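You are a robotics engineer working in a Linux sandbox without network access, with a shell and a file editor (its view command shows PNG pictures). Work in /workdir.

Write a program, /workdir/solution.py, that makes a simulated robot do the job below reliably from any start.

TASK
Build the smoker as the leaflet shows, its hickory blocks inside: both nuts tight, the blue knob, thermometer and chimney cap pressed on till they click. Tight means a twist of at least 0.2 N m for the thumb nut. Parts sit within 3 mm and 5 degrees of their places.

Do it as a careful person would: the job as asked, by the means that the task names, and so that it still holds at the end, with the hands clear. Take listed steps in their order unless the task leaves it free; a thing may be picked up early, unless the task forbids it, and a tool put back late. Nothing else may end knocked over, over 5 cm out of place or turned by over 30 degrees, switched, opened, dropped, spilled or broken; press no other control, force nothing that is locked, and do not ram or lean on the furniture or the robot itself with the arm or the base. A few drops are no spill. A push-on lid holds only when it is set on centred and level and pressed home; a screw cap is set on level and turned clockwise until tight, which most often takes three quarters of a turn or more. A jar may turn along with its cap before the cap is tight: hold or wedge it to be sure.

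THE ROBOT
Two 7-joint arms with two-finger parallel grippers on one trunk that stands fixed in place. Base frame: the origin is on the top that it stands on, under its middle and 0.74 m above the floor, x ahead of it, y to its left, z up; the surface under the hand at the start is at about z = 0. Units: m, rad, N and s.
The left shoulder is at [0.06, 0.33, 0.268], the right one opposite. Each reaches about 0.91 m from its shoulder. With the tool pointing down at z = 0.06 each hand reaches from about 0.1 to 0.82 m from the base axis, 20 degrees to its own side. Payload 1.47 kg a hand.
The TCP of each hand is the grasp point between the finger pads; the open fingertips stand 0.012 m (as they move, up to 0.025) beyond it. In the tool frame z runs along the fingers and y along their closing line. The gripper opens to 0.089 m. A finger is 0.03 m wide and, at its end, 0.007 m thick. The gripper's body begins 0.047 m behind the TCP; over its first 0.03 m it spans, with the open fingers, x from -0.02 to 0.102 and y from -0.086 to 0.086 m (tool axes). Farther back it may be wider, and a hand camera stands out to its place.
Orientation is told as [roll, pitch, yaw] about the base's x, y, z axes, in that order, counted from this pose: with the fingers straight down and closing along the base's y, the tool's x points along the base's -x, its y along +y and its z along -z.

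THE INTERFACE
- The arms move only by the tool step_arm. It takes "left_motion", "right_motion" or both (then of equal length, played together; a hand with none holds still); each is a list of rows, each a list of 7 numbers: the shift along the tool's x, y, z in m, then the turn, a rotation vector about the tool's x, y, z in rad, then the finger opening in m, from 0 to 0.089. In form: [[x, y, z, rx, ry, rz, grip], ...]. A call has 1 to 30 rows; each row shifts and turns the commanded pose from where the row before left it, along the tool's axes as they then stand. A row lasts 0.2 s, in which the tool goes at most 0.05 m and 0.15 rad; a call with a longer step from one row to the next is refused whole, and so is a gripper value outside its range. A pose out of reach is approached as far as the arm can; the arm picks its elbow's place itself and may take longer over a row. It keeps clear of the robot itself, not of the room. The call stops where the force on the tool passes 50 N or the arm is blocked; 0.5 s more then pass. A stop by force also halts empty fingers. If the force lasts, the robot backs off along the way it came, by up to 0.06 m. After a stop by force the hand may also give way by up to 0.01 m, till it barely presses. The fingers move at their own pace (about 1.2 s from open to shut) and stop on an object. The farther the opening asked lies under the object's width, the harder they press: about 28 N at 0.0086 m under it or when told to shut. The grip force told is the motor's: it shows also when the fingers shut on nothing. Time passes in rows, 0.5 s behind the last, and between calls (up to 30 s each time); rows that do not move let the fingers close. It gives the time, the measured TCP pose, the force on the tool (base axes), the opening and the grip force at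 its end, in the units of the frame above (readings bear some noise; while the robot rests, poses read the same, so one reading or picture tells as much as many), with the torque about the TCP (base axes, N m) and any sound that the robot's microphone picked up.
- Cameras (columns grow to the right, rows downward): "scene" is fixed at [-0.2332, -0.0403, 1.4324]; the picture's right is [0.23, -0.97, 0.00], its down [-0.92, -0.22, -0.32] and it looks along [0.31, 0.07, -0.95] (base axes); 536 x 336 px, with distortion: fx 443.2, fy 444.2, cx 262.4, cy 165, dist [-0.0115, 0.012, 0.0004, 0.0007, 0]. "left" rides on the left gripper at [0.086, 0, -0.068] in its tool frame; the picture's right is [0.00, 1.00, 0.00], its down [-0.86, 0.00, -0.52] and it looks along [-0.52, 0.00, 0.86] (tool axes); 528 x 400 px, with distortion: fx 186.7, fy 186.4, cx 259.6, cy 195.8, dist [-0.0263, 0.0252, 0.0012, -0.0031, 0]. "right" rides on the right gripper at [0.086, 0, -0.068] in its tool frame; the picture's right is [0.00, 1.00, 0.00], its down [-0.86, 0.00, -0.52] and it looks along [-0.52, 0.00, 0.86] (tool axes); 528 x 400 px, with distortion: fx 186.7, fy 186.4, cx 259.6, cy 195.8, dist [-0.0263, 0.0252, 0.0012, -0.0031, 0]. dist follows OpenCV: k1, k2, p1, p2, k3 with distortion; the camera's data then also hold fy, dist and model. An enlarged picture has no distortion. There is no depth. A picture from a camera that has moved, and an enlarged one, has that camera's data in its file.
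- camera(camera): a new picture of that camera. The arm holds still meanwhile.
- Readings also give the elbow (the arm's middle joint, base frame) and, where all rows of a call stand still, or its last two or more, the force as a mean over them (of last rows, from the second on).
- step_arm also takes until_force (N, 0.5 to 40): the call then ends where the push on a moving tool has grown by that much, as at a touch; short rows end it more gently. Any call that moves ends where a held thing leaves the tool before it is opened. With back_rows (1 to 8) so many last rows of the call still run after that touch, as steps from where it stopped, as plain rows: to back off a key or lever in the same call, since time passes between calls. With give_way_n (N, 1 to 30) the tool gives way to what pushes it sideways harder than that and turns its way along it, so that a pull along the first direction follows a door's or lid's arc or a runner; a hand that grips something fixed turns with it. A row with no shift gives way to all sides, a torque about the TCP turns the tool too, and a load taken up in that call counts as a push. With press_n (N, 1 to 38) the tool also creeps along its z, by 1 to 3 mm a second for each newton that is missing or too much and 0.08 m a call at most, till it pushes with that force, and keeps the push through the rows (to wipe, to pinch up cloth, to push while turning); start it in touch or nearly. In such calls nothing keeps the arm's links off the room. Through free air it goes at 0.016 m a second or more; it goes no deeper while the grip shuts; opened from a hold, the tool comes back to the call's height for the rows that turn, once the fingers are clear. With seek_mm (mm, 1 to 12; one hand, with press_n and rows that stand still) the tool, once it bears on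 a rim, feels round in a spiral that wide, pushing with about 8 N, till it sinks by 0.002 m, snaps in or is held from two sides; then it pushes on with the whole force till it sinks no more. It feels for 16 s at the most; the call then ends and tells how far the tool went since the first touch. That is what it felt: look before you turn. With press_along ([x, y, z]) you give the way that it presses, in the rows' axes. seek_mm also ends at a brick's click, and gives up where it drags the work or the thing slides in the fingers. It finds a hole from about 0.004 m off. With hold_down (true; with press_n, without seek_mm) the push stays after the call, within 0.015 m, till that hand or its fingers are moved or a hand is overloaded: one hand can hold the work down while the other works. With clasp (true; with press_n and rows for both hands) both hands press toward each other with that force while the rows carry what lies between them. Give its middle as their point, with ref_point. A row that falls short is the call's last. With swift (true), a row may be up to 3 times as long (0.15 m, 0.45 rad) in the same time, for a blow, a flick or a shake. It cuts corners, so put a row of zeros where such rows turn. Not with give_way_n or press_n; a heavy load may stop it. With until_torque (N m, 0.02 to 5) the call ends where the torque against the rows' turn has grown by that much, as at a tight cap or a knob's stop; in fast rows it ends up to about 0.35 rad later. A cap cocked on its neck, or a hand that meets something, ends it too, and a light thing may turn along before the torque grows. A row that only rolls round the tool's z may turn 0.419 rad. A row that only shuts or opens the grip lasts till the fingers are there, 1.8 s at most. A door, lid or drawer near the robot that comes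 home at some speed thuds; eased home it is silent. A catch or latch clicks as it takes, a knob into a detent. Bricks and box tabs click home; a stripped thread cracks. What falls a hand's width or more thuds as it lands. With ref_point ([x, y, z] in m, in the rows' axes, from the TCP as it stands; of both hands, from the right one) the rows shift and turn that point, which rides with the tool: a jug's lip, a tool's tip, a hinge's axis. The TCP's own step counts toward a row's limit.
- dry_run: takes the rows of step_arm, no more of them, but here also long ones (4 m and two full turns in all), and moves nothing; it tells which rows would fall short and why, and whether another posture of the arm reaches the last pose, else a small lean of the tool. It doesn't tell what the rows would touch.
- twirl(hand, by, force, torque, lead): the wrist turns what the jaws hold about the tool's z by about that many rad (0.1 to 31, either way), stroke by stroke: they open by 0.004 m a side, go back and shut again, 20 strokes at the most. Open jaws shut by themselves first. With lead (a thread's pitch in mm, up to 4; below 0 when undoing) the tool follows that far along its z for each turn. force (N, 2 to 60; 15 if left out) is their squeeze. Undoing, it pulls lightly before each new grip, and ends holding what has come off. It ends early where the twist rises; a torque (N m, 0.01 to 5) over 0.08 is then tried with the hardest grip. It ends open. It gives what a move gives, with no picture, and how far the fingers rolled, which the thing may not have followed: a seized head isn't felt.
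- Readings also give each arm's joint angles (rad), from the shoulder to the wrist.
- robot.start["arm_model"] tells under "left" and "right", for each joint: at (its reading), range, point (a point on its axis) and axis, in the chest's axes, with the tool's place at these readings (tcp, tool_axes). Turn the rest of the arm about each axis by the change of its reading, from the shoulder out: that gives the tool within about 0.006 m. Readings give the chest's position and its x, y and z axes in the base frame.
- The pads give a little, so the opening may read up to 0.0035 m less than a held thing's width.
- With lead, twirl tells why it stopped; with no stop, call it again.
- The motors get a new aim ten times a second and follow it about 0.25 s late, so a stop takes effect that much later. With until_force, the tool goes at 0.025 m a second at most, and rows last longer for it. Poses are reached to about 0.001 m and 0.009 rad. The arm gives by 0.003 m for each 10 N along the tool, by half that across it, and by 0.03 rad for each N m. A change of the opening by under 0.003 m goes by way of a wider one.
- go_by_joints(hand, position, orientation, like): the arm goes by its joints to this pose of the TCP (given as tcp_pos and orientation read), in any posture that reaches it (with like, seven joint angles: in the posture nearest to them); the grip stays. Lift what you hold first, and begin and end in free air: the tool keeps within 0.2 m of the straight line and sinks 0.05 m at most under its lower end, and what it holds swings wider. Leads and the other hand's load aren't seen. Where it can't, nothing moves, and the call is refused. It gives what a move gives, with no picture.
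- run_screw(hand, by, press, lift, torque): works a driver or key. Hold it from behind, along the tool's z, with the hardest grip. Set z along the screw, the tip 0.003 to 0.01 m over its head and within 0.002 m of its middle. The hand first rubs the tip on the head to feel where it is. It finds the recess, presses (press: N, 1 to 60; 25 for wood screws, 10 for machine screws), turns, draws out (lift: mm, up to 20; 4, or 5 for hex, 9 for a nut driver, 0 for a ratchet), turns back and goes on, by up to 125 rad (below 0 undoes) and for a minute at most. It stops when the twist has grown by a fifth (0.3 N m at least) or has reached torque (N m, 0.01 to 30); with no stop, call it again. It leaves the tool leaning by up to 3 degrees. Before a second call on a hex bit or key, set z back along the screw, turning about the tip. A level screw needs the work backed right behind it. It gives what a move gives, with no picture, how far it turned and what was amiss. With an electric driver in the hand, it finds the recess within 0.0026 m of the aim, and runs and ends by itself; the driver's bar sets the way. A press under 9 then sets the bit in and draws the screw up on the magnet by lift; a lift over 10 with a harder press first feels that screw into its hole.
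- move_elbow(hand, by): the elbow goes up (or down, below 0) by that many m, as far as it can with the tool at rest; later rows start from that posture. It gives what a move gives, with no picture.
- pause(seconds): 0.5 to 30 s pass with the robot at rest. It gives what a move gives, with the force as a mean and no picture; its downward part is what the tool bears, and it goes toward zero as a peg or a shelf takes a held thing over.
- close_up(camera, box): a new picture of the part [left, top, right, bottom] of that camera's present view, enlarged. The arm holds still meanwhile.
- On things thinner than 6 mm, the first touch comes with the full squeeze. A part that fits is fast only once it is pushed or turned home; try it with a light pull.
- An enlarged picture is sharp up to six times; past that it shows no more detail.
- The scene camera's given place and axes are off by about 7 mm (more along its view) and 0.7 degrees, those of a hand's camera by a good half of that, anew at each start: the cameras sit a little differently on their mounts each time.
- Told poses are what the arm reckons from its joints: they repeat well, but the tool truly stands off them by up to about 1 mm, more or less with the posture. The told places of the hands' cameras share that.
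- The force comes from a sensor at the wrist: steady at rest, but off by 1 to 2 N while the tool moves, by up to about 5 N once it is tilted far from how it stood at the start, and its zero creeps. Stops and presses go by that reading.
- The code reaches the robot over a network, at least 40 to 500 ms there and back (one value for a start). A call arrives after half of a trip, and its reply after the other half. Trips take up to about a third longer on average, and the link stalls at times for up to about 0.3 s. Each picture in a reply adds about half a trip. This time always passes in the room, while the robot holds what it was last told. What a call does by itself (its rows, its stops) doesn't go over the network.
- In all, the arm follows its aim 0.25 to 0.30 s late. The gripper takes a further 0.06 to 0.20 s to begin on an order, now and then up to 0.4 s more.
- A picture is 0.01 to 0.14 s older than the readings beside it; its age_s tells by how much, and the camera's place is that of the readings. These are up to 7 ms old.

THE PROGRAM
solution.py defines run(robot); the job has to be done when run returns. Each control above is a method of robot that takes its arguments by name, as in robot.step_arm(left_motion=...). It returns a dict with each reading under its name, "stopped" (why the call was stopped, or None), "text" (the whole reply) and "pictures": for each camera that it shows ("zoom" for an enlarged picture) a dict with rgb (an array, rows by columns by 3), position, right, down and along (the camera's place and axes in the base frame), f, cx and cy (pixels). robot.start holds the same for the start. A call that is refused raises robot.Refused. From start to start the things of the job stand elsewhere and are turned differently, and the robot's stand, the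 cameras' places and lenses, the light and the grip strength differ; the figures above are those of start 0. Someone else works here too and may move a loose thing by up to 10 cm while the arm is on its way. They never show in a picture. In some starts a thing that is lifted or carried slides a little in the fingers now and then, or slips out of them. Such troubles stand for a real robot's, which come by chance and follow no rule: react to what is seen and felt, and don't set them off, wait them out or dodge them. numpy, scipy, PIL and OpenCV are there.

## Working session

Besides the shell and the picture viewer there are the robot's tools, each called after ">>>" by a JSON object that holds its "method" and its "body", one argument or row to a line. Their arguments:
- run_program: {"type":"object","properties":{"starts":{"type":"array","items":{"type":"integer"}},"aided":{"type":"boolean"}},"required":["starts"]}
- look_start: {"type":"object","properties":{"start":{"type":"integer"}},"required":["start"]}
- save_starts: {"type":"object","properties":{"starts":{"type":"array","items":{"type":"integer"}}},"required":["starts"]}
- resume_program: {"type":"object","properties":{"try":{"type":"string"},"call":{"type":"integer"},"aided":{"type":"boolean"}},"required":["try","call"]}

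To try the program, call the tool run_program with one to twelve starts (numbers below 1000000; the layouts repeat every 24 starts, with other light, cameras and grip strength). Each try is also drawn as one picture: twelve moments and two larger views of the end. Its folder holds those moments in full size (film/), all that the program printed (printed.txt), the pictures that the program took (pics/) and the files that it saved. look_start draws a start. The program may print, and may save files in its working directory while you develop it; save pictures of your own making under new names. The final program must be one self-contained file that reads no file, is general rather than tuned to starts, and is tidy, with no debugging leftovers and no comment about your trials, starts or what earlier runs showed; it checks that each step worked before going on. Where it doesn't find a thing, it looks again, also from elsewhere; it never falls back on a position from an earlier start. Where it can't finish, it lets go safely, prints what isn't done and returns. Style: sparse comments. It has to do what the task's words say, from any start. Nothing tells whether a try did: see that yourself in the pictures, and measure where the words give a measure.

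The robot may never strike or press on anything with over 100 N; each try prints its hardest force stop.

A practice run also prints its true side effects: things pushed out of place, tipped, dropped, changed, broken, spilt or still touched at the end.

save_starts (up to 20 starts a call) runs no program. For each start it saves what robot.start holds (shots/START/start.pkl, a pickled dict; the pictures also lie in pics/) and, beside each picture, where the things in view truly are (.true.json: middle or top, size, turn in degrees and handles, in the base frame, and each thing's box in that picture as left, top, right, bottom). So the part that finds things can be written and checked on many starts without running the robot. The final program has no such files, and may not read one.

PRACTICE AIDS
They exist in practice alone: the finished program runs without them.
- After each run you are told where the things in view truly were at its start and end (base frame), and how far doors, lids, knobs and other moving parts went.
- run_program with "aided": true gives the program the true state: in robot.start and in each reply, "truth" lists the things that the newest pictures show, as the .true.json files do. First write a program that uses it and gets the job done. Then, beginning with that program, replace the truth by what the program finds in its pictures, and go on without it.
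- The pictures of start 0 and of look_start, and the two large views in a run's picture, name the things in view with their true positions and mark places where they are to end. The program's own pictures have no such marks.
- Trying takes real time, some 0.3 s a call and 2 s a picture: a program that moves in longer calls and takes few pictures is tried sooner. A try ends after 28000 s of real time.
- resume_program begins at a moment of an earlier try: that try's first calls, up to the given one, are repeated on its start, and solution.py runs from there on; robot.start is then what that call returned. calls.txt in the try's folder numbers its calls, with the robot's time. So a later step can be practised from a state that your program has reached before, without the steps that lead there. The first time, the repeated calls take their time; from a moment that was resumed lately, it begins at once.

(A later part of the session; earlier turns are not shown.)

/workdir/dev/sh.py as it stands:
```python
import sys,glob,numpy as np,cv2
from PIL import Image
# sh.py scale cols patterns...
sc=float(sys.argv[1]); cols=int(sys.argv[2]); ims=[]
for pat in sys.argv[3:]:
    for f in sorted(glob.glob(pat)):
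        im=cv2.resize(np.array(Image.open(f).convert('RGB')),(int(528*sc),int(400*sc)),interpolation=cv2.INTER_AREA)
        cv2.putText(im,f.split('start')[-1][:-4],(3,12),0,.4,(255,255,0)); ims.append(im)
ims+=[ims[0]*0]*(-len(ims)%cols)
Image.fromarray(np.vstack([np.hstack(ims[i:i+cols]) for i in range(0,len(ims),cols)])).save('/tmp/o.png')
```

>>> {"method": "run_program", "body": {
  "starts": [100,87],
  "aided": true
}}

```text
start 100: the program ran to its end; ended at 978 s after 528 calls; force stops 0; side effects: none; picture: runs/029_start100/film.png
truly, at the start (base frame, m): smoker firebox middle [0.288, 0.125, 0.024], turned -90.0 degrees; wood pan middle [0.426, 0.02, 0.009], turned -95.0 degrees; hickory block middle [0.267, -0.089, 0.014], turned -60.0 degrees; hickory block middle [0.12, 0.163, 0.014], turned 13.0 degrees; hickory block middle [0.602, -0.06, 0.014], turned -11.0 degrees; hickory block middle [0.155, 0.05, 0.014], turned 151.0 degrees; smoker body middle [0.427, -0.167, 0.035], turned -82.0 degrees; drip pan middle [0.508, 0.035, 0.015], turned -93.0 degrees; half grate middle [0.465, 0.454, 0.012], turned -86.0 degrees; half grate middle [0.422, 0.351, 0.012], turned -89.0 degrees; smoker lid middle [0.281, 0.359, 0.033], turned -90.0 degrees; handle spacer middle [0.134, 0.237, 0.01], turned -119.0 degrees; handle spacer middle [0.179, 0.369, 0.01], turned 43.0 degrees; wooden handle bar middle [0.155, -0.218, 0.006], turned -7.0 degrees; chimney pipe middle [0.532, 0.345, 0.028], turned 21.0 degrees; thumb nut middle [0.441, 0.141, 0.008], turned 149.0 degrees
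truly, at the end (base frame, m): smoker firebox middle [0.288, 0.125, 0.024], turned -90.0 degrees; wood pan middle [0.426, 0.02, 0.009], turned -95.0 degrees; hickory block middle [0.267, -0.089, 0.014], turned -60.0 degrees; hickory block middle [0.12, 0.163, 0.014], turned 13.0 degrees; hickory block middle [0.602, -0.06, 0.014], turned -11.0 degrees; hickory block middle [0.155, 0.05, 0.014], turned 151.0 degrees; smoker body middle [0.427, -0.167, 0.035], turned -82.0 degrees; drip pan middle [0.508, 0.035, 0.015], turned -93.0 degrees; half grate middle [0.465, 0.454, 0.012], turned -86.0 degrees; half grate middle [0.422, 0.351, 0.012], turned -89.0 degrees; smoker lid middle [0.281, 0.359, 0.033], turned -90.0 degrees; handle spacer middle [0.387, 0.114, 0.008], turned 75.0 degrees; handle spacer middle [0.179, 0.369, 0.01], turned 43.0 degrees; wooden handle bar middle [0.241, -0.15, 0.006], turned 120.0 degrees; chimney pipe middle [0.532, 0.346, 0.028], turned 21.0 degrees; thumb nut middle [0.465, -0.109, 0.013], turned -83.0 degrees
the left arm found no way
the cap slipped out of the fingers
the thermometer slipped out of the fingers
the knob slipped out of the fingers
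the left hand did not get to the knob
the nut slipped out of the fingers
the bar slipped out of the fingers
the spacer slipped out of the fingers

start 87: the program ran to its end; ended at 1218 s after 553 calls; force stops 0; side effects: none; picture: runs/029_start87/film.png
truly, at the start (base frame, m): smoker firebox middle [0.298, -0.069, 0.024], turned -89.0 degrees; wood pan middle [0.427, -0.125, 0.009], turned -90.0 degrees; hickory block middle [0.07, -0.177, 0.014], turned -148.0 degrees; hickory block middle [0.289, -0.2, 0.014], turned -164.0 degrees; hickory block middle [0.066, -0.074, 0.014], turned 113.0 degrees; hickory block middle [0.266, -0.365, 0.014], turned 157.0 degrees; smoker body middle [0.583, -0.301, 0.035], turned 12.0 degrees; drip pan middle [0.505, -0.064, 0.015], turned -90.0 degrees; half grate middle [0.343, 0.315, 0.012], turned -77.0 degrees; half grate middle [0.492, 0.18, 0.012], turned -10.0 degrees; smoker lid middle [0.141, 0.188, 0.033], turned 3.0 degrees; handle spacer middle [0.289, 0.099, 0.01], turned -107.0 degrees; handle spacer middle [0.115, 0.017, 0.01], turned 161.0 degrees; wooden handle bar middle [0.383, -0.244, 0.006], turned 3.0 degrees; chimney pipe middle [0.385, 0.175, 0.028], turned -18.0 degrees; thumb nut middle [0.538, 0.328, 0.008], turned -56.0 degrees
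truly, at the end (base frame, m): smoker firebox middle [0.298, -0.069, 0.024], turned -89.0 degrees; wood pan middle [0.427, -0.125, 0.009], turned -90.0 degrees; hickory block middle [0.07, -0.177, 0.014], turned -148.0 degrees; hickory block middle [0.289, -0.2, 0.014], turned -164.0 degrees; hickory block middle [0.066, -0.074, 0.014], turned 113.0 degrees; hickory block middle [0.266, -0.365, 0.014], turned 157.0 degrees; smoker body middle [0.583, -0.301, 0.035], turned 12.0 degrees; drip pan middle [0.505, -0.064, 0.015], turned -90.0 degrees; half grate middle [0.343, 0.315, 0.012], turned -77.0 degrees; half grate middle [0.492, 0.18, 0.012], turned -10.0 degrees; smoker lid middle [0.141, 0.188, 0.033], turned 3.0 degrees; handle spacer middle [0.26, 0.079, 0.01], turned -59.0 degrees; handle spacer middle [0.115, 0.017, 0.01], turned 161.0 degrees; wooden handle bar middle [0.493, -0.203, 0.006], turned 72.0 degrees; chimney pipe middle [0.361, 0.102, 0.028], turned 2.0 degrees; thumb nut middle [0.538, 0.328, 0.008], turned -56.0 degrees
the pipe slipped out of the fingers
the cap slipped out of the fingers
the thermometer slipped out of the fingers
the knob slipped out of the fingers
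the left arm was stopped: it fell short
the nut slipped out of the fingers
the bar slipped out of the fingers
the spacer slipped out of the fingers
```

```bash
cd /workdir; for r in 029_start100 029_start87; do echo == $r; grep -h "DRILL\|TROUBLE\|CLOSE\|fallen\|PLAN\|touch\|gripped\|SLID" runs/$r/log.txt | sed 's/  */ /g' | cut -c1-170; done
```

```text
== 029_start100
[51 81 125] DRILL pipe 0.06 0.7
[51 81 125] PLAN pipe [0.531, 0.346] left lean 0 w 0.029 direct 0.154 0.01
[58 122 164] gripped 28.9 [ 0.2 -0.1 0.4]
[64 127 175] TROUBLE the left arm found no way [] [519.5 173. 173.2]
[76 143 206] fallen 1.59 (532 346 28) 0 | 1.04 (490 457 18) 94 | 1.04 (490 457 16) 94 | 0.96 (491 445 18) 94 | 0.96 (490 454 18) 94 | 0.94 (489 471 18) 94
[82 160 226] CLOSE close004_pipe [531.4 345.9 28.2] tilt 0.056 sup 0.799 hue 0.426 3 [(0, 223), (0, 223), (180, -9), (167, 14)]
[82 160 226] PLAN pipe [0.531, 0.346] left lean 0 w 0.029 direct 0.108 0.01
[82 160 226] DRILL upright pipe [531.4 346. 0. 0. 0. -0. ] []
[82 160 226] DRILL cap 0.1 1.0
[82 160 227] PLAN cap [0.503, 0.231] left lean 0 w 0.042 direct 0.057 0.01
[89 172 241] gripped 41.5 [ 0.2 -0.1 0.3]
[95 181 254] TROUBLE the cap slipped out of the fingers [] [475.6 256.2 135.8]
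[103 191 285] fallen 1.84 (477 237 15) 0 | 1.14 (476 233 17) 42 | 1.03 (371 159 32) 68 | 0.97 (477 238 15) 154 | 0.97 (483 241 17) 42 | 0.97 (476 238 15) 180
[109 217 315] CLOSE close008_cap [476.8 237.3 15.4] tilt 0.109 sup 0.866 hue 0.0 3 [(0, 110), (0, 110), (42, 12), (32, 11), (154, 1), (150, 6), (43, 8), (32, -1), (176, 8
[109 217 315] PLAN cap [0.477, 0.237] left lean 0 w 0.042 direct 0.048 0.01
[109 217 315] DRILL upright cap [476.9 237.3 0. 0. 0. 0. ] []
[109 217 315] DRILL thermometer 0.1 1.0
[109 217 316] PLAN thermometer [0.117, -0.034] left lean 0 w 0.038 direct 0.037 0.01
[117 230 333] gripped 37.7 [ 0.4 -0.2 0.5]
[123 240 351] TROUBLE the thermometer slipped out of the fingers [] [317.4 -26.8 132. ]
[132 254 379] fallen 1.56 (356 -1 10) 0 | 0.98 (341 204 33) 90 | 0.92 (359 -1 16) 58 | 0.90 (257 61 33) 90 | 0.88 (335 212 19) 90 | 0.87 (342 195 33) 90
[144 280 411] CLOSE close012_thermometer [355.8 -0.2 9.8] tilt 1.6 sup 0.824 hue 0.007 3 [(2, 121), (2, 121), (59, 20), (46, 23), (8, 48), (2, 121), (175, 25), (180, 97),
[144 280 412] PLAN thermometer [0.356, -0.0] left lean 0 w 0.038 direct 0.63 0.01
[144 280 412] DRILL upright thermometer [355.8 -0.5 0. 0. 0. -0.3] []
[144 280 412] DRILL knob 0.1 1.0
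[144 280 412] PLAN knob [0.269, -0.011] right lean 0 w 0.026 direct 0.006 0.002
[153 297 433] gripped 25.8 [ 0.3 -0.1 0.1]
[159 307 449] TROUBLE the knob slipped out of the fingers [] [302.8 -42.7 130.5]
[167 318 473] fallen 1.72 (313 -123 10) 180 | 1.43 (313 -123 10) 0 | 0.93 (314 -122 13) 90
[179 346 511] CLOSE close016_knob [ 313.3 -122.2 10.9] tilt 179.137 sup 0.789 hue 0.015 3 [(179, 93), (179, 94), (4, 52), (4, 51), (89, 11), (86, 16), (92, 11), (97, 18)]
[179 346 513] PLAN knob [0.313, -0.122] left lean -32 w 0.026 RELAY 0.23 0.256
[182 356 524] TROUBLE the left hand did not get to the knob [] [ 274.5 -144.5 125.9]
[182 356 528] PLAN knob [0.313, -0.122] right lean -32 w 0.026 RELAY 0.552 1.055
[191 373 548] gripped 25.2 [-0.1 0.3 1. ]
[201 390 581] touch 5 [-0.3 -0.1 -0.2 -4.6 -1.2 -2.5] [-0.6 0.1 1.4] ['stopped in row 28 (right hand): F']
[210 401 605] fallen 1.44 (327 -59 13) 90 | 1.20 (326 -60 10) 0 | 0.92 (327 -60 10) 180 | 0.60 (481 -229 73) 90
[222 430 641] CLOSE close021_knob [327.6 -58.6 13.3] tilt 85.644 sup 0.74 hue 0.001 3 [(86, 72), (86, 72), (3, 25), (5, 23), (175, 19), (176, 17), (90, 58), (90, 58)]
[222 430 641] PLAN knob [0.319, -0.063] right lean 23 w 0.026 RELAY 1.072 0.531
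[232 446 662] gripped 25.8 [0. 0. 0.3]
[240 461 686] touch 5 [ 0.1 -1.2 0.8 -2.1 -0.6 0.7] [-0.1 0.4 0.7] ['stopped in row 27 (right hand): F']
[249 471 707] fallen 1.44 (338 -58 13) 90 | 1.08 (337 -58 10) 0 | 0.91 (337 -57 10) 180
[260 492 736] CLOSE close026_knob [338.3 -57.8 12.5] tilt 85.908 sup 0.695 hue 0.001 3 [(86, 61), (86, 62), (2, 10), (1, 3), (172, 5), (172, 5), (94, 55), (94, 55)]
[260 492 736] PLAN knob [0.328, -0.058] right lean 0 w 0.026 RELAY 2.049 0.572
[269 505 752] gripped 25.5 [-0.3 0.2 0.4]
[277 520 778] touch 5 [ 0.4 1.1 0.9 -1.9 3.1 1.1] [-0.3 0.2 0.3] ['stopped in row 30 (right hand): F']
[286 530 799] fallen 1.57 (324 -59 10) 0 | 1.24 (325 -59 10) 180 | 0.91 (326 -60 13) 90
[298 557 832] CLOSE close031_knob [324.2 -58.2 9.5] tilt 1.109 sup 0.744 hue 0.001 3 [(1, 79), (1, 79), (177, 51), (177, 51), (91, 5), (87, 18), (92, 17), (91, 10)]
[298 557 833] PLAN knob [0.324, -0.058] left lean 0 w 0.026 direct 0.007 0.01
[298 557 833] DRILL upright knob [324. -58.1 0. 0. 0. 0.1] []
[298 557 833] DRILL nut 0.1 1.0
[298 557 833] PLAN nut [0.441, 0.14] right lean 0 w 0.026 direct 0.01 0.002
[308 574 854] gripped 25.8 [-0.3 0.2 0.1]
[315 585 871] TROUBLE the nut slipped out of the fingers [] [ 408.8 -139.1 129.9]
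[323 595 891] fallen 1.05 (227 72 13) 90 | 0.96 (421 -248 13) 90 | 0.96 (483 79 17) 90 | 0.94 (402 -24 13) 90 | 0.93 (398 -93 13) 90 | 0.93 (403 -26 17) 90
[335 619 918] CLOSE close035_nut [253.6 80.7 9.7] tilt 179.451 sup 0.467 hue 0.373 3 [(95, 5), (92, 7), (180, 6), (179, 12), (87, -4), (84, 0)]
[346 635 937] CLOSE close036_nut [ 418.7 -248.7 13.2] tilt 92.645 sup 0.474 hue 0.156 3 [(93, 16), (92, 12), (93, 11), (93, 11)]
[355 652 958] CLOSE close037_nut [477.7 81.6 18.2] tilt 91.184 sup 0.281 hue 0.449 3 [(91, -4), (90, -5), (92, -6), (96, -9)]
[362 662 978] fallen 1.04 (421 -247 13) 90 | 1.02 (454 -243 13) 90 | 1.00 (232 71 13) 90 | 0.98 (430 -87 13) 90 | 0.97 (441 70 17) 90 | 0.97 (441 70 17) 90
[374 688 1010] CLOSE close039_nut [ 420.8 -248.1 12.7] tilt 89.922 sup 0.494 hue 0.148 3 [(90, 15), (88, 9), (87, 6), (87, 7), (87, 5), (87, 8), (93, 9), (93, 9), (93, 11
[386 709 1034] CLOSE close040_nut [ 454.4 -243.3 11.1] tilt 90.788 sup 0.476 hue 0.681 3 [(88, 8), (91, 13), (92, 10), (93, 8)]
[398 728 1056] CLOSE close041_nut [261.3 82.1 7.2] tilt 171.743 sup 0.346 hue inf 3 [(88, -10), (87, -13), (179, -9), (172, 0), (3, -22), (2, -23), (90, -16), (90, -8)]
[398 728 1056] PLAN nut [0.442, 0.197] right lean 0 w 0.026 direct 0.01 0.002
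[398 728 1056] DRILL upright nut [441.6 197.2 0. 0. 0. 0. ] ['nut']
[398 728 1056] DRILL bar 0.12 0.9
[398 728 1057] PLAN bar [0.154, -0.218] right lean -30 w 0.022 direct 1.027 0.036
[407 743 1073] gripped 22.1 [ 0. -0.1 0.1]
[415 755 1088] TROUBLE the bar slipped out of the fingers [] [ 280.4 -219.8 149.5]
[423 766 1104] fallen 1.32 (240 -151 6) 0
[431 789 1126] CLOSE close045_bar [ 240.3 -150. 6.5] tilt 0.873 sup 0.807 hue 0.005 3 [(1, 262), (1, 262)]
[431 789 1126] PLAN bar [0.24, -0.15] left lean 0 w 0.022 direct 0.016 0.088
[431 789 1126] DRILL upright bar [ 240.2 -150.1 0. 0. 0. 2086.8] ['nut']
[431 789 1126] DRILL spacer 0.08 0.9
[431 789 1130] PLAN spacer [0.133, 0.238] left lean -30 w 0.018 direct 0.788 0.005
[439 805 1144] gripped 18.0 [1.4 2. 1.3]
[446 816 1159] TROUBLE the spacer slipped out of the fingers [] [410. 145.8 111.8]
[454 825 1178] fallen 1.20 (210 136 9) 90 | 1.16 (320 293 28) 0 | 1.15 (220 137 23) 90 | 1.13 (313 294 27) 90 | 1.12 (580 71 9) 90 | 1.10 (579 71 13) 90
[468 859 1218] CLOSE close049_spacer [213.8 135.3 18. ] tilt 85.465 sup 0.346 hue 0.001 3 [(81, 2), (84, 4), (82, 1), (85, 6), (4, -3), (8, -8), (96, 3), (97, 3), (82, -1
[476 874 1238] CLOSE close050_spacer [317.5 295. 22.4] tilt 6.848 sup 0.617 hue inf 3 [(2, 16), (7, 17), (90, 11), (94, 16), (87, 9), (89, 12)]
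[487 894 1270] CLOSE close051_spacer [586.6 70.9 13.1] tilt 91.946 sup 0.384 hue 0.004 3 [(92, 11), (91, 10), (93, 7), (91, 10), (87, 0), (85, 3), (92, 2), (93, -6), (87,
[495 907 1296] fallen 1.19 (320 292 28) 0 | 1.16 (210 135 9) 90 | 1.15 (220 136 23) 90 | 1.08 (316 293 27) 90 | 1.08 (579 71 13) 90 | 1.02 (580 70 9) 90
[502 928 1321] CLOSE close053_spacer [316.1 295.4 22.2] tilt 2.423 sup 0.654 hue inf 3 [(3, 14), (2, 21), (94, 12), (92, 13), (91, 11), (92, 13)]
[516 954 1355] CLOSE close054_spacer [214.3 135.9 17. ] tilt 86.532 sup 0.333 hue 0.002 3 [(84, 4), (85, 3), (91, 3), (87, 4), (6, -2), (6, -9), (97, 3), (96, 3), (79, -1
[528 978 1385] CLOSE close055_spacer [585.7 70.9 8.3] tilt 93.399 sup 0.452 hue 0.013 3 [(90, 9), (94, 10), (93, 11), (93, 11), (88, -1), (87, -1), (90, -3), (85, 2), (1,
[528 978 1387] PLAN spacer [0.178, 0.369] left lean -20 w 0.018 direct 1.832 0.006
[528 978 1387] DRILL upright spacer [178.4 368.8 0. 0. 0. 0. ] ['nut', 'spacer']
== 029_start87
[87 197 282] DRILL pipe 0.06 0.7
[87 197 282] PLAN pipe [0.384, 0.176] right lean 0 w 0.029 direct 0.005 0.001
[94 224 309] gripped 28.4 [0.3 0.1 0.1]
[101 236 333] TROUBLE the pipe slipped out of the fingers [] [357.4 83.5 116.6]
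[110 250 362] fallen 1.54 (365 102 28) 0 | 1.14 (428 -131 20) 94 | 1.13 (427 -104 16) 94 | 1.11 (427 -99 20) 94 | 1.08 (427 -73 16) 94 | 1.03 (368 335 16) 94
[117 273 391] CLOSE close005_pipe [365.9 102.8 27.7] tilt 0.367 sup 0.49 hue 0.359 3 [(0, 84), (1, 78), (179, 0), (168, 2)]
[123 286 415] CLOSE close006_pipe [ 428.5 -128.6 30.5] tilt 93.001 sup 0.455 hue 0.582 3 [(94, 45), (94, 45), (93, 14), (91, 22), (93, 57), (93, 48), (94, 29), (90, 52), 
[129 305 445] CLOSE close007_pipe [ 427.6 -109. 10. ] tilt 85.706 sup 0.486 hue 0.388 3 [(96, 35), (93, 47), (95, 29), (97, 44), (94, 41), (86, 44), (95, 21), (100, 13), 
[135 318 472] fallen 1.50 (366 102 28) 0 | 1.05 (324 297 16) 94 | 1.01 (321 306 18) 94 | 1.00 (320 307 16) 94 | 0.99 (322 295 18) 94 | 0.99 (323 300 16) 94
[141 340 501] CLOSE close009_pipe [365.9 102.5 27.3] tilt 0.33 sup 0.498 hue 0.364 3 [(0, 86), (0, 88), (178, -2), (168, 4)]
[148 358 533] CLOSE close010_pipe [335.9 302.1 16.4] tilt 95.94 sup 0.455 hue 0.071 3 [(94, 35), (103, 44), (95, 52), (100, 50), (95, 49), (100, 45), (94, 16), (90, 17), 
[160 394 579] CLOSE close011_pipe [360.6 318.4 11.5] tilt 88.909 sup 0.309 hue 0.168 3 [(94, -7), (93, 2), (96, 3), (89, 7), (177, -16), (177, -8), (97, 3), (100, -2), (9
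[193 439 678] fallen 1.58 (366 102 28) 0 | 0.88 (319 313 18) 94 | 0.84 (319 313 16) 94 | 0.81 (317 323 18) 94 | 0.80 (322 301 18) 94 | 0.76 (370 312 18) 94
[199 480 722] CLOSE close013_pipe [365.6 102. 27.4] tilt 1.155 sup 0.494 hue 0.317 3 [(1, 85), (1, 79)]
[208 499 751] CLOSE close014_pipe [321.3 311.5 14.8] tilt 90.396 sup 0.345 hue 0.175 3 [(91, 37), (90, 19), (90, 39), (89, 24), (95, 9), (97, 19), (93, 15), (94, 31), (93
[214 516 774] CLOSE close015_pipe [364.1 321.1 15.3] tilt 92.078 sup 0.456 hue 0.171 3 [(95, 24), (92, 42), (92, 55), (94, 45), (91, 51), (95, 29), (95, 14), (96, 25), (9
[246 558 863] fallen 1.56 (366 102 28) 0 | 0.84 (322 309 18) 94 | 0.78 (321 309 16) 94 | 0.78 (319 320 18) 94 | 0.77 (535 -348 76) 94 | 0.76 (369 319 18) 94
[252 598 904] CLOSE close017_pipe [365.5 101.7 26.7] tilt 0.774 sup 0.476 hue 0.377 3 [(1, 74), (1, 77)]
[260 614 925] CLOSE close018_pipe [329. 313.3 15.4] tilt 91.813 sup 0.38 hue 0.117 3 [(94, 23), (93, 33), (94, 32), (93, 31), (95, 0), (94, 16), (93, 16), (93, 32), (92, 
[266 629 943] CLOSE close019_pipe [ 537.2 -355. 76. ] tilt 92.295 sup 0.47 hue 0.653 3 [(93, 44), (88, 34), (92, 45), (92, 31), (92, 30), (86, 36), (95, 37), (99, 36), (9
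[298 672 1034] fallen 1.55 (366 103 28) 0 | 0.94 (430 -76 16) 94 | 0.85 (424 -106 16) 94 | 0.83 (430 -76 20) 94 | 0.83 (429 -167 16) 94 | 0.82 (318 308 18) 94
[304 714 1072] CLOSE close021_pipe [365.6 101.9 26.6] tilt 0.495 sup 0.495 hue 0.335 3 [(1, 79), (0, 84)]
[310 727 1089] CLOSE close022_pipe [428. -77.2 15.7] tilt 91.573 sup 0.475 hue 0.449 3 [(97, 43), (98, 40), (92, 25), (91, 48), (92, 26), (90, 37), (92, 54), (93, 37), (9
[316 743 1109] CLOSE close023_pipe [ 425.7 -108. 9.6] tilt 91.716 sup 0.547 hue 0.531 3 [(93, 40), (94, 40), (94, 43), (92, 58), (93, 44), (92, 57), (95, 42), (88, 50), (
[316 743 1109] DRILL FAILED no pipe was found
[316 743 1109] DRILL cap 0.1 1.0
[316 743 1110] PLAN cap [0.511, 0.07] right lean 0 w 0.042 direct 0.006 0.001
[323 760 1123] gripped 40.9 [ 0.1 -0.2 0. ]
[329 771 1135] TROUBLE the cap slipped out of the fingers [] [ 439.7 -319.4 135.9]
[337 782 1161] fallen 1.65 (463 -333 15) 0 | 1.10 (461 -337 17) 43 | 1.09 (460 -331 17) 42 | 0.97 (463 -332 15) 152 | 0.91 (467 -329 17) 42 | 0.88 (463 -333 15) 180
[347 811 1188] CLOSE close027_cap [ 463.1 -333.1 14.2] tilt 1.304 sup 0.608 hue 0.027 3 [(1, 56), (3, 48), (42, 28), (42, 22), (43, 28), (39, 23), (151, 29), (151, 20), (
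[347 811 1189] PLAN cap [0.463, -0.333] right lean 0 w 0.042 direct 0.828 0.001
[347 811 1189] DRILL upright cap [ 462.8 -333.2 0. 0. 0. -0.1] ['pipe']
[347 811 1189] DRILL thermometer 0.1 1.0
[347 811 1190] PLAN thermometer [0.209, -0.21] left lean 0 w 0.038 direct 1.617 0.004
[356 834 1216] gripped 37.6 [ 0.4 -0.3 0.3]
[362 846 1237] TROUBLE the thermometer slipped out of the fingers [] [392.7 108.8 132.1]
[370 858 1267] fallen 1.49 (519 88 10) 0 | 1.03 (316 290 17) 58 | 0.99 (522 88 17) 58 | 0.99 (312 306 21) 90 | 0.99 (312 307 19) 90 | 0.98 (261 -11 19) 90
[381 887 1303] CLOSE close031_thermometer [519. 87. 10.3] tilt 0.731 sup 0.728 hue 0.003 3 [(1, 101), (1, 101), (58, 14), (52, 14), (55, 10), (51, 37), (174, 6), (179, 76
[381 887 1303] PLAN thermometer [0.519, 0.087] left lean 0 w 0.038 direct 0.399 0.004
[381 887 1303] DRILL upright thermometer [518.9 87. 0. 0. 0. 0. ] ['pipe']
[381 887 1303] DRILL knob 0.1 1.0
[381 887 1305] PLAN knob [0.268, -0.273] left lean 0 w 0.026 direct 0.901 0.004
[390 904 1323] gripped 25.7 [ 0.1 -0.6 0.4]
[396 915 1343] TROUBLE the knob slipped out of the fingers [] [363.5 79.2 130.4]
[404 927 1365] fallen 1.33 (453 78 13) 90 | 1.09 (452 77 10) 0 | 0.97 (453 77 10) 180
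[415 950 1390] CLOSE close035_knob [453.7 76.7 14. ] tilt 86.933 sup 0.66 hue 0.019 3 [(87, 61), (87, 61), (4, 1), (9, 11), (173, 5), (170, 1), (93, 55), (93, 55)]
[415 950 1391] PLAN knob [0.444, 0.078] left lean 40 w 0.026 RELAY 2.014 0.063
[424 969 1412] gripped 25.7 [ 1. -0.4 0.2]
[429 980 1435] TROUBLE the left arm was stopped: it fell short [] [401.9 93.6 81.4]
[439 993 1461] fallen 1.55 (400 84 10) 0 | 1.21 (401 84 10) 180 | 0.89 (401 83 13) 90
[451 1021 1486] CLOSE close039_knob [400.3 83.7 7.8] tilt 2.27 sup 0.545 hue 0.018 3 [(2, 45), (2, 48), (174, 39), (176, 40), (89, 15), (97, 14), (90, 15), (89, 14)]
[451 1021 1487] PLAN knob [0.4, 0.084] right lean 0 w 0.026 direct 0.01 0.001
[451 1021 1487] DRILL upright knob [399.9 83.5 0. 0. 0. -0.5] ['pipe']
[451 1021 1487] DRILL nut 0.1 1.0
[451 1021 1487] PLAN nut [0.169, 0.036] right lean 0 w 0.026 direct 0.003 0.001
[460 1038 1501] gripped 26.7 [ 0. 0.2 -0.1]
[466 1049 1517] TROUBLE the nut slipped out of the fingers [] [251.3 48.8 129.7]
[475 1063 1538] fallen 1.46 (303 38 8) 0 | 1.17 (380 -114 17) 90 | 1.15 (391 -125 28) 90 | 1.13 (302 38 8) 180 | 1.11 (391 -100 28) 90 | 1.10 (379 311 15) 90
[487 1089 1567] CLOSE close043_nut [302.2 37. 7.2] tilt 0.921 sup 0.574 hue 0.018 3 [(1, 46), (2, 43), (179, 43), (177, 18), (179, 17), (179, 20), (6, 17), (2, 16)]
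[487 1089 1575] PLAN nut [0.302, 0.037] right lean -10 w 0.026 direct 26.806 0.001
[487 1089 1575] DRILL upright nut [302.2 36.9 0. 0. 0. 0.1] ['pipe']
[487 1089 1575] DRILL bar 0.12 0.9
[487 1089 1575] PLAN bar [0.385, -0.242] right lean 0 w 0.022 direct 0.022 0.08
[496 1111 1598] gripped 22.1 [ 0. 0.4 -0.3]
[504 1123 1616] TROUBLE the bar slipped out of the fingers [] [ 385.5 -279.7 150.3]
[512 1134 1637] fallen 1.15 (494 -201 6) 0 | 0.76 (488 -218 6) 0 | 0.68 (466 -100 6) 0 | 0.63 (466 -80 6) 0 | 0.62 (466 -123 6) 0
[518 1151 1660] CLOSE close047_bar [ 493.1 -202.3 4.1] tilt 0.543 sup 0.61 hue 0.072 3 [(1, 169), (1, 169), (1, 108), (0, 112)]
[518 1151 1660] PLAN bar [0.493, -0.202] right lean 0 w 0.022 direct 0.185 0.08
[518 1151 1660] DRILL upright bar [ 493.1 -202.4 0. 0. 0. 1265.5] ['pipe']
[518 1151 1660] DRILL spacer 0.08 0.9
[518 1151 1660] PLAN spacer [0.289, 0.1] left lean 0 w 0.018 direct 0.0 0.004
[527 1168 1680] gripped 16.8 [ 0.3 -0.7 -0.2]
[533 1179 1697] TROUBLE the spacer slipped out of the fingers [] [319.2 93. 111.7]
[541 1190 1717] fallen 1.55 (259 80 10) 0 | 1.20 (207 226 28) 0 | 1.00 (200 229 27) 90 | 0.99 (509 137 9) 90 | 0.96 (363 -151 23) 90 | 0.90 (509 137 11) 90
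[553 1218 1748] CLOSE close051_spacer [259.7 80.6 9.3] tilt 2.211 sup 0.469 hue 0.001 3 [(2, 28), (1, 27)]
[553 1218 1749] PLAN spacer [0.26, 0.081] right lean 0 w 0.018 direct 0.007 0.001
[553 1218 1749] DRILL upright spacer [260.1 80.7 0. 0. 0. -0.4] ['pipe']
```

```bash
cd /workdir && head -9 runs/029_start87/log.txt | cut -c1-520; head -6 runs/026_start87/log.txt | cut -c1-420;  python3 dev/sh.py 0.8 1 runs/029_start87/close005_pipe.jpg runs/029_start100/close004_pipe.jpg runs/029_start100/views048.jpg runs/029_start100/views034.jpg
```

```text
[28 39 45] search firebox 1.13 body 1.08 lid 0.98 drip pan 1.26 wood pan 1.11 | rest wood pan 0.85 wood pan 0.80 | missing ['grate', 'bar', 'pipe', 'thermometer', 'cap', 'knob', 'nut', 'spacer', 'block']
[36 60 80] calibration right firebox [-0.2  0.3 -2.5 -4.   5.1  2.5] [  320.4   -66.9     0.      0.      0.  -1560.1] [0.49 0.53 0.48 0.51]
[44 96 117] calibration right wood pan [-1.1 -1.  -3.1 -6.7  8.5  4.5] [ 428.5 -123.3    0.     0.     0.  1572.4] [0.52 0.63 0.46 0.61]
[44 96 117] make way right 0.119 0.27 [ 0.46 -0.33  0.32]
[49 114 138] make way right 0.19 0.267 [ 0.44 -0.45  0.32]
[54 123 166] calibration left firebox [-0.8 -1.1 -5.6 -2.5  2.2  9.2] [  320.7   -67.4     0.      0.      0.  -1557.9] [0.63 0.54 0.52 0.57]
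[54 123 179] search firebox 1.22 body 1.22 lid 1.17 drip pan 1.34 wood pan 1.22 grate 1.25 grate 1.41 bar 1.13 pipe 1.56 thermometer 1.41 cap 1.67 knob 1.34 nut 1.51 nut 1.26 spacer 1.47 spacer 0.93 block 1.26 block 1.05 block 1.05 | rest block 0.92 spacer 0.75 bar 0.71 | missing ['block']
[54 123 179] make way left 0.109 0.27 [0.46 0.33 0.32]
[87 197 282] search lid 1.13 drip pan 1.27 wood pan 1.21 grate 1.37 grate 1.28 bar 1.19 pipe 1.52 thermometer 1.43 cap 1.65 knob 1.37 nut 1.52 nut 1.23 spacer 1.50 spacer 1.11 block 1.16 block 1.04 block 1.08 block 0.90 | rest spacer 0.80 | missing []
[28 40 95] search firebox 1.13 body 1.12 lid 0.98 drip pan 1.26 wood pan 1.10 | rest wood pan 0.86 wood pan 0.80 | missing ['grate', 'bar', 'pipe', 'thermometer', 'cap', 'knob', 'nut', 'spacer', 'block']
[36 62 169] calibration right firebox [-0.2  0.3 -2.3 -4.   4.5  4.5] [  320.4   -66.8     0.      0.      0.  -1562. ] [0.51 0.53 0.45 0.48]
[44 101 250] calibration right wood pan [-0.5 -0.6 -3.  -4.9  7.2 -0.5] [ 428.4 -123.3    0.     0.     0.  1576.8] [0.54 0.61 0.43 0.63]
[44 101 251] make way right 0.118 0.27 [ 0.46 -0.33  0.32]
[49 121 276] make way right 0.19 0.267 [ 0.44 -0.45  0.32]
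[54 130 354] calibration left firebox [-1.  -0.6 -5.5 -0.1  2.4  8.6] [  320.7   -67.5     0.      0.      0.  -1557. ] [0.62 0.55 0.54 0.6 ]
```

View /tmp/o.png

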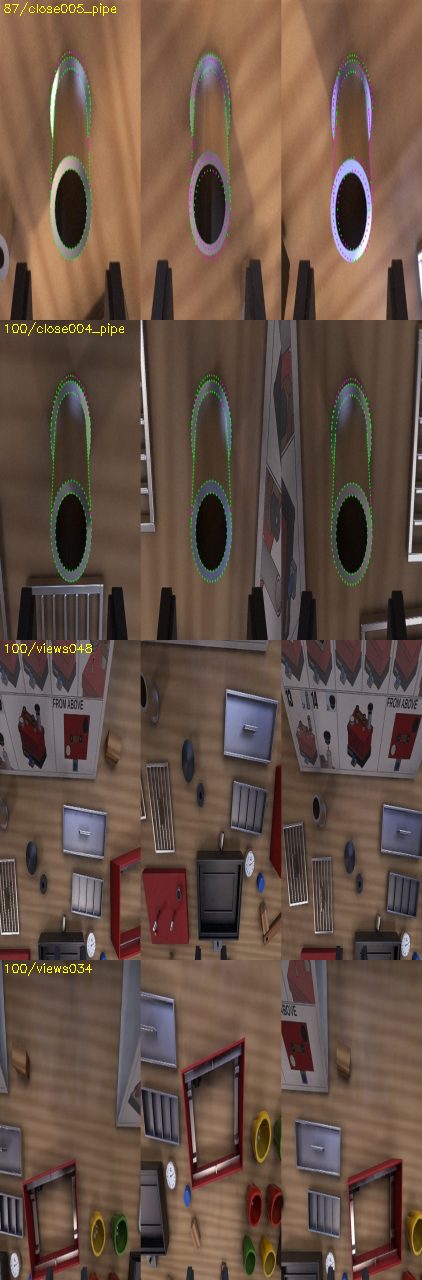

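```bash
cd /workdir && grep -H calibration runs/0{19,21,23,26}*/log.txt | sed 's/  */ /g; s/runs\///; s/\/log.txt:[^]]*] calibration//' | awk '{print}' | sed 's/\[ *[0-9.]* -\?[0-9.]* 0\. 0\. 0\. [^]]*\]//' | cut -c1-130; sed -n '/^def support/,$p' src/d_view.py
```

```text
019_start55 right firebox [ 2.1 1. -0.8 -1.1 5.7 -0.5] [ 309.6 126. -0. 0. -0. -1576.9] [0.55 0.53 0.44 0.57]
019_start55 left firebox [ 3.1 1. 0.6 -4.6 -2.2 -2.5] [ 310.8 126.4 -0. 0. -0. -1567. ] [0.7 0.73 0.7 0.7 ]
019_start56 right body [ 0.8 0.2 3.6 0.9 4.2 -6.2] [ 420. 21.6 0. 0. -0. 1540.2] [0.6 0.63 0.62 0.65]
019_start56 left wood pan [ 0.2 -2.2 3.5 -9.3 6.9 8.5] [ 417.7 279.5 0. -0. -0. 1572.1] [0.69 0.66 0.73 0.7 ]
019_start57 right firebox [ -2.5 -1.5 3.1 -4.8 -10.2 4.9] [ 313. 241.6 -0. 0. -0. -1587.4] [0.64 0.63 0.67 0.7 ]
019_start57 left wood pan [ 1.1 1.9 1. -1.4 1. 9.7] [ 428.8 135.4 0. 0. -0. 1568.4] [0.75 0.72 0.74 0.81]
019_start58 right firebox [ 2.4 2.4 -7.4 0.3 -4.4 7.7] [ 293. 67.5 0. 0. -0. -1836.2] [0.74 0.77 0.71 0.73]
019_start58 left firebox [-1.8 -1.7 4.9 4.2 7.2 4.6] [ 292.5 67.3 0. 0. -0. -1831.8] [0.7 0.72 0.7 0.72]
019_start59 right firebox [-0.2 0.1 -0.1 -9.7 0.2 -2.2] [ 319.3 145. -0. 0. -0. -1593.2] [0.64 0.64 0.58 0.65]
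019_start59 left firebox [ 0.8 0.4 -4. -11.7 -2.7 5.4] [ 319.3 145.3 -0. 0. -0. -1592.3] [0.66 0.63 0.7 0.63]
019_start60 right firebox [-1.2 -1.4 11.3 -3.4 -3.3 2. ] [ 321.6 39.8 0. 0. -0. -1547.7] [0.61 0.57 0.52 0.64]
019_start60 left firebox [-1.2 3.7 3. 4.9 -2.6 2.8] [ 321.8 39.8 0. 0. -0. -1549.6] [0.7 0.75 0.68 0.74]
019_start61 right firebox [ 3.8 -3.4 -0.2 2.5 -3.6 -4.4] [ 290.3 26.3 -0. -0. 0. -1619.3] [0.7 0.71 0.65 0.71]
019_start61 left firebox [ -2.5 -4.1 -11. 1.6 4.9 8. ] [ 291.1 26.6 -0. -0. 0. -1619.2] [0.71 0.72 0.76 0.73]
019_start62 right firebox [-1.7 -0.9 3.1 -4.9 -4.2 -3.6] [ 311.1 24.9 0. -0. 0. -1569.7] [0.68 0.69 0.68 0.7 ]
019_start62 left firebox [-3.3 -2.5 -0.4 -1.2 -1.1 -4.3] [ 311.2 25. 0. -0. 0. -1569.2] [0.7 0.69 0.7 0.73]
019_start63 right firebox [ 1.3 1.1 -0.7 -1.8 4.2 8.1] [ 318.7 -70.3 -0. 0. -0. -1562.7] [0.56 0.61 0.61 0.62]
019_start63 left firebox [-0.9 -3.3 0.2 -1.5 2.5 -1.1] [ 318.9 -68.9 -0. 0. -0. -1560.6] [0.64 0.63 0.69 0.7 ]
019_start64 right firebox [ 0.8 -2.8 9.2 -16.3 0.4 0.9] [ 316.2 22.4 0. -0. 0. 1497.1] [0.6 0.62 0.58 0.71]
019_start64 left firebox [ -1.8 1.8 -10.8 -2.7 3. -1.4] [ 316.4 21.8 0. -0. 0. 1501.4] [0.66 0.6 0.62 0.63]
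021_start65 right firebox [-0.6 2.9 2.6 3. 5.5 -3.8] [ 240.1 -19.1 -0. -0. -0. -1524.5] [0.59 0.59 0.63 0.59]
021_start65 left firebox [ 3. -1. 3.7 2.6 1.8 -8.3] [ 240. -18.4 -0. -0. -0. -1523.7] [0.63 0.62 0.54 0.68]
021_start66 right body [ -3.7 -4.5 -9.5 -14.3 13.2 15.3] [ 415.9 120.7 -0. -0. 0. 1491.5] [0.39 0.46 0.3 0.37]
021_start66 left lid [ -0.8 0.5 -4.4 -6.3 -1.4 -10.8] [ 271.6 672.6 -0. 0. 0. -1585.1] [0.55 0.71 0.58 0.61]
021_start67 right firebox [-0.3 1.9 1.1 -0.2 2.5 -5.6] [ 321.3 32.4 -0. -0. -0. -1560. ] [0.61 0.65 0.64 0.66]
021_start67 left firebox [ 0.5 -0.5 -8.6 8.4 5.7 -13.8] [ 321. 33. -0. -0. -0. -1559.9] [0.64 0.67 0.65 0.71]
021_start68 right firebox [ 2.9 3.6 -4.3 -4. -7.4 3.7] [ 269.5 -15.9 -0. -0. 0. -1698.8] [0.59 0.53 0.48 0.6 ]
021_start68 left firebox [ 4.1 0.4 2.5 -6. -4. 9.8] [ 270.5 -15.5 -0. -0. 0. -1698.3] [0.63 0.68 0.69 0.64]
021_start69 right body [ 1.4 4. 2.3 -3.2 0.6 -5.8] [ 445. 37.7 0. -0. -0. 1632.2] [0.7 0.76 0.79 0.76]
021_start69 left wood pan [ 0.5 1.7 6. -1.5 -5.1 4.9] [ 426.7 231.8 0. -0. -0. 1589.5] [0.76 0.75 0.73 0.81]
021_start70 right firebox [-2.7 1.4 -4.7 -1.7 2.6 -0.9] [ 307.8 16.5 0. -0. 0. -1625.9] [0.63 0.66 0.63 0.7 ]
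021_start70 left firebox [ 0.1 1.7 4.6 -0.5 4.2 3.7] [ 307.5 17. 0. -0. 0. -1624.7] [0.68 0.66 0.7 0.72]
021_start71 right firebox [-0.1 1.7 4.7 8.5 2.2 -6. ] [ 260.1 174.3 -0. 0. 0. -1563. ] [0.52 0.53 0.51 0.51]
021_start71 right body [ 0.2 0.6 4.6 4.2 -1.3 4.5]  [0.67 0.66 0.7 0.55]
021_start71 left wood pan [ 3.8 2. -6.3 -10.9 1.7 -0.8] [ 380.3 79.4 -0. -0. 0. 1541.9] [0.81 0.71 0.73 0.79]
021_start72 right firebox [ 2.8 3. 1.6 -3.1 -10.7 9.3] [ 310.8 24.9 -0. 0. -0. -1581.4] [0.6 0.67 0.57 0.67]
021_start72 left firebox [ 1.3 3.6 0.8 -2.8 5.8 3.5] [ 312.1 24.9 -0. 0. -0. -1570.5] [0.66 0.67 0.65 0.62]
021_start73 right body [ 0.7 -3.2 5.2 -7.3 0.1 2.3] [ 405.9 -134.3 0. -0. 0. 397.5] [0.77 0.73 0.79 0.81]
021_start73 left wood pan [-1.5 -2.9 3.1 -5.1 0.8 3.3] [ 379.8 99.8 0. -0. 0. 1654.5] [0.77 0.72 0.8 0.77]
021_start74 right firebox [ 0.8 -1.4 -2. -2.5 -2.3 -0.5] [ 297.3 102. -0. 0. 0. -1597.4] [0.54 0.63 0.61 0.61]
021_start74 left firebox [-4.7 5.5 3. -4.4 4.1 -2. ] [ 297.3 101.8 -0. 0. 0. -1590.9] [0.69 0.59 0.63 0.66]
021_start75 right firebox [ 0.7 2.1 -1.1 -10.2 -2.1 12.2] [ 249.3 -27.5 -0. 0. -0. -1587.2] [0.5 0.57 0.51 0.56]
021_start75 left firebox [-1. 4.3 -6.5 -7.7 3. 5.7] [ 248.8 -26.4 -0. 0. -0. -1585.5] [0.62 0.57 0.55 0.63]
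021_start76 right body [-1.8 -3.6 1.4 -0.5 3.9 2. ] [ 427.6 -168.2 0. 0. -0. 1718.2] [0.53 0.58 0.57 0.62]
021_start76 left firebox [ 2.1 -1.9 -2.1 6.7 2.1 -0.3] [ 310.5 124.1 -0. 0. -0. -1567.7] [0.65 0.66 0.68 0.66]
023_start100 right body [ 3.1 -0.4 5.5 1.8 2. -5.6]  [0.62 0.73 0.71 0.75]
023_start100 left firebox [-0.9 -1.5 -6.8 -2.1 -0.1 1.2] [ 309.1 125.2 0. -0. -0. -1571.2] [0.69 0.69 0.71 0.68]
023_start78 right body [-1.7 -3.3 6.2 8.7 8.9 -8.5]  [0.71 0.76 0.77 0.67]
023_start78 left wood pan [-1.6 0.8 -2.7 -0.3 7.7 -6. ]  [0.66 0.68 0.7 0.66]
023_start89 right firebox [ 0.3 1. -2.7 1.8 -1.5 0.8]  [0.69 0.63 0.63 0.67]
023_start89 left firebox [-3.5 -0.7 -2.2 1.3 -5.6 3.2]  [0.63 0.63 0.63 0.67]
023_start90 right body [ 3.6 -3.7 0.9 8.9 2.1 1.2]  [0.67 0.76 0.71 0.7 ]
023_start90 left body [-0.8 2.3 -5.1 -3.1 -0. 1.2]  [0.66 0.55 0.67 0.63]
023_start93 right body [-4. -2.2 -1.1 1.2 -3.6 -3.8]  [0.66 0.76 0.73 0.73]
023_start93 left wood pan [ 1.5 1.5 2.4 -2.4 8.9 1. ]  [0.76 0.69 0.72 0.77]
023_start95 right firebox [-2.7 3.4 2.6 -5.4 -4.4 3. ]  [0.6 0.54 0.51 0.59]
023_start95 left wood pan [-0.7 0.6 -1.5 -0.3 -2.6 1. ]  [0.77 0.65 0.73 0.74]
023_start97 right body [-0. -3.9 10.9 2.3 -9.8 -1.9]  [0.79 0.73 0.82 0.69]
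023_start97 left wood pan [-2.7 -7.2 4.2 -9.4 -0.5 7. ]  [0.78 0.65 0.71 0.65]
023_start99 right firebox [ 4.9 -0.2 -0.4 1.9 -5.8 -2. ] [ 249.1 -28.1 0. -0. -0. -1583.5] [0.69 0.63 0.61 0.68]
023_start99 left firebox [-3.6 -3.1 -7.4 6.1 -7.2 -4.5] [ 249.7 -28.1 0. -0. -0. -1583. ] [0.56 0.58 0.66 0.6 ]
026_start102 right body [ 3. -0.3 3.6 -0. -10.3 1.4]  [0.68 0.68 0.7 0.65]
026_start102 left wood pan [ 0.1 -2. -5.4 1.6 -4.1 1.7]  [0.74 0.7 0.72 0.71]
026_start114 right body [ 4.8 4.1 0.6 -2.1 -1.2 -2.9]  [0.67 0.78 0.75 0.74]
026_start114 left lid [ 6.6 -3.1 -3.8 3.4 -7.2 4.2] [ 273.4 673.8 0. -0. -0. -1589.9] [0.65 0.74 0.64 0.69]
026_start79 right firebox [ 1.2 -0.3 3.6 -1.3 -6. 2.2] [ 309.1 124.9 0. -0. -0. -1572.6] [0.67 0.75 0.69 0.78]
026_start79 left firebox [ 0.1 1.2 5.9 0.9 -0.3 -2.4]  [0.71 0.74 0.75 0.75]
026_start83 right firebox [-0.5 0.7 6.6 5.7 -0.2 4.9] [ 319.7 147.4 0. -0. -0. -1592.2] [0.6 0.63 0.63 0.6 ]
026_start83 left firebox [-3.6 -0.5 -7.9 2.9 -0.6 5.6] [ 319.8 147.3 0. -0. -0. -1586.3] [0.69 0.67 0.62 0.67]
026_start85 right firebox [ -2.2 -4.7 -5.9 -12.7 -1.2 7. ] [ 292.7 25.5 0. -0. -0. -1626.6] [0.65 0.66 0.63 0.72]
026_start85 left firebox [-0.9 -2.6 2.8 -4.2 -4.1 2.9] [ 293.6 26.6 0. -0. -0. -1617.4] [0.56 0.62 0.68 0.57]
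026_start87 right firebox [-0.2 0.3 -2.3 -4. 4.5 4.5]  [0.51 0.53 0.45 0.48]
026_start87 right wood pan [-0.5 -0.6 -3. -4.9 7.2 -0.5]  [0.54 0.61 0.43 0.63]
026_start87 left firebox [-1. -0.6 -5.5 -0.1 2.4 8.6]  [0.62 0.55 0.54 0.6 ]
026_start88 right firebox [ 3.2 -2.1 -1.7 -1.7 -6.9 3.7] [ 317.8 22.3 0. -0. -0. -1645. ] [0.71 0.74 0.67 0.78]
026_start88 left firebox [-3.4 4.3 7.8 -4.3 -8.7 -2. ] [ 317.7 21.8 0. -0. -0. -1640.5] [0.67 0.69 0.7 0.7 ]
026_start98 right firebox [ -0.4 -2.4 7.8 -10.9 0.9 -7.6] [ 297.7 104.2 0. -0. -0. -1595. ] [0.64 0.65 0.65 0.67]
026_start98 left firebox [-0.8 2.6 -1. -3.3 6.3 5. ] [ 297.8 104.1 0. -0. -0. -1594.3] [0.65 0.62 0.68 0.58]
def support(shape, T, views, others=(), blur=0.35 * MM):
    """How well the pictures bear out the shape's edges at this pose, from 0 to 1."""
    near = [t.matches(T, blur)[1] for t in trace(views, shape, T, 3 * blur, others)]
    return sum(n.sum() for n in near) / max(sum(len(n) for n in near), 12)


def calibrate(shape, T, views, guess):
    """A camera's correction from its views all round a part on the table, the part's pose, and each view's support."""
    told, error = [view.T for view in views], np.r_[untwist(guess), 0, 0, 0]
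    views = [copy(view) for view in views]

    def corrected(error):
        for view, pose_told in zip(views, told):
            view.T = pose_told @ twist(error[:6])
        return T @ pose(*error[6:8], 0, error[8])

    for reach in (16 * MM, 5 * MM, 2 * MM):
        expected, sightings = corrected(error), []
        for view in views:
            seen = slide(shape, expected, [view], reach, 2.5 * reach)
            seen = settle(shape, seen, [view], reach * np.diag([1, 1, 0.5, 1, 1, 2]), blurs=(1.5, 0.7, 0.3, 0.15))
            points = shape.edges_from(apply(inv(seen), view.T[:3, 3]))[0]
            points = points[view.shows(apply(seen, points))][::8]
            sightings.append((view, points, view.project(apply(seen, points))[0]))

        def misfit(error):
            expected = corrected(error)
            off = [(view.project(apply(expected, points))[0] - uv).ravel() for view, points, uv in sightings]
            return np.concatenate([*off, error / 0.01])

        error = least_squares(misfit, error, loss="soft_l1", x_scale=0.01).x
    found = corrected(error)
    return twist(error[:6]), found, np.array([support(shape, found, [view]) for view in views])
```

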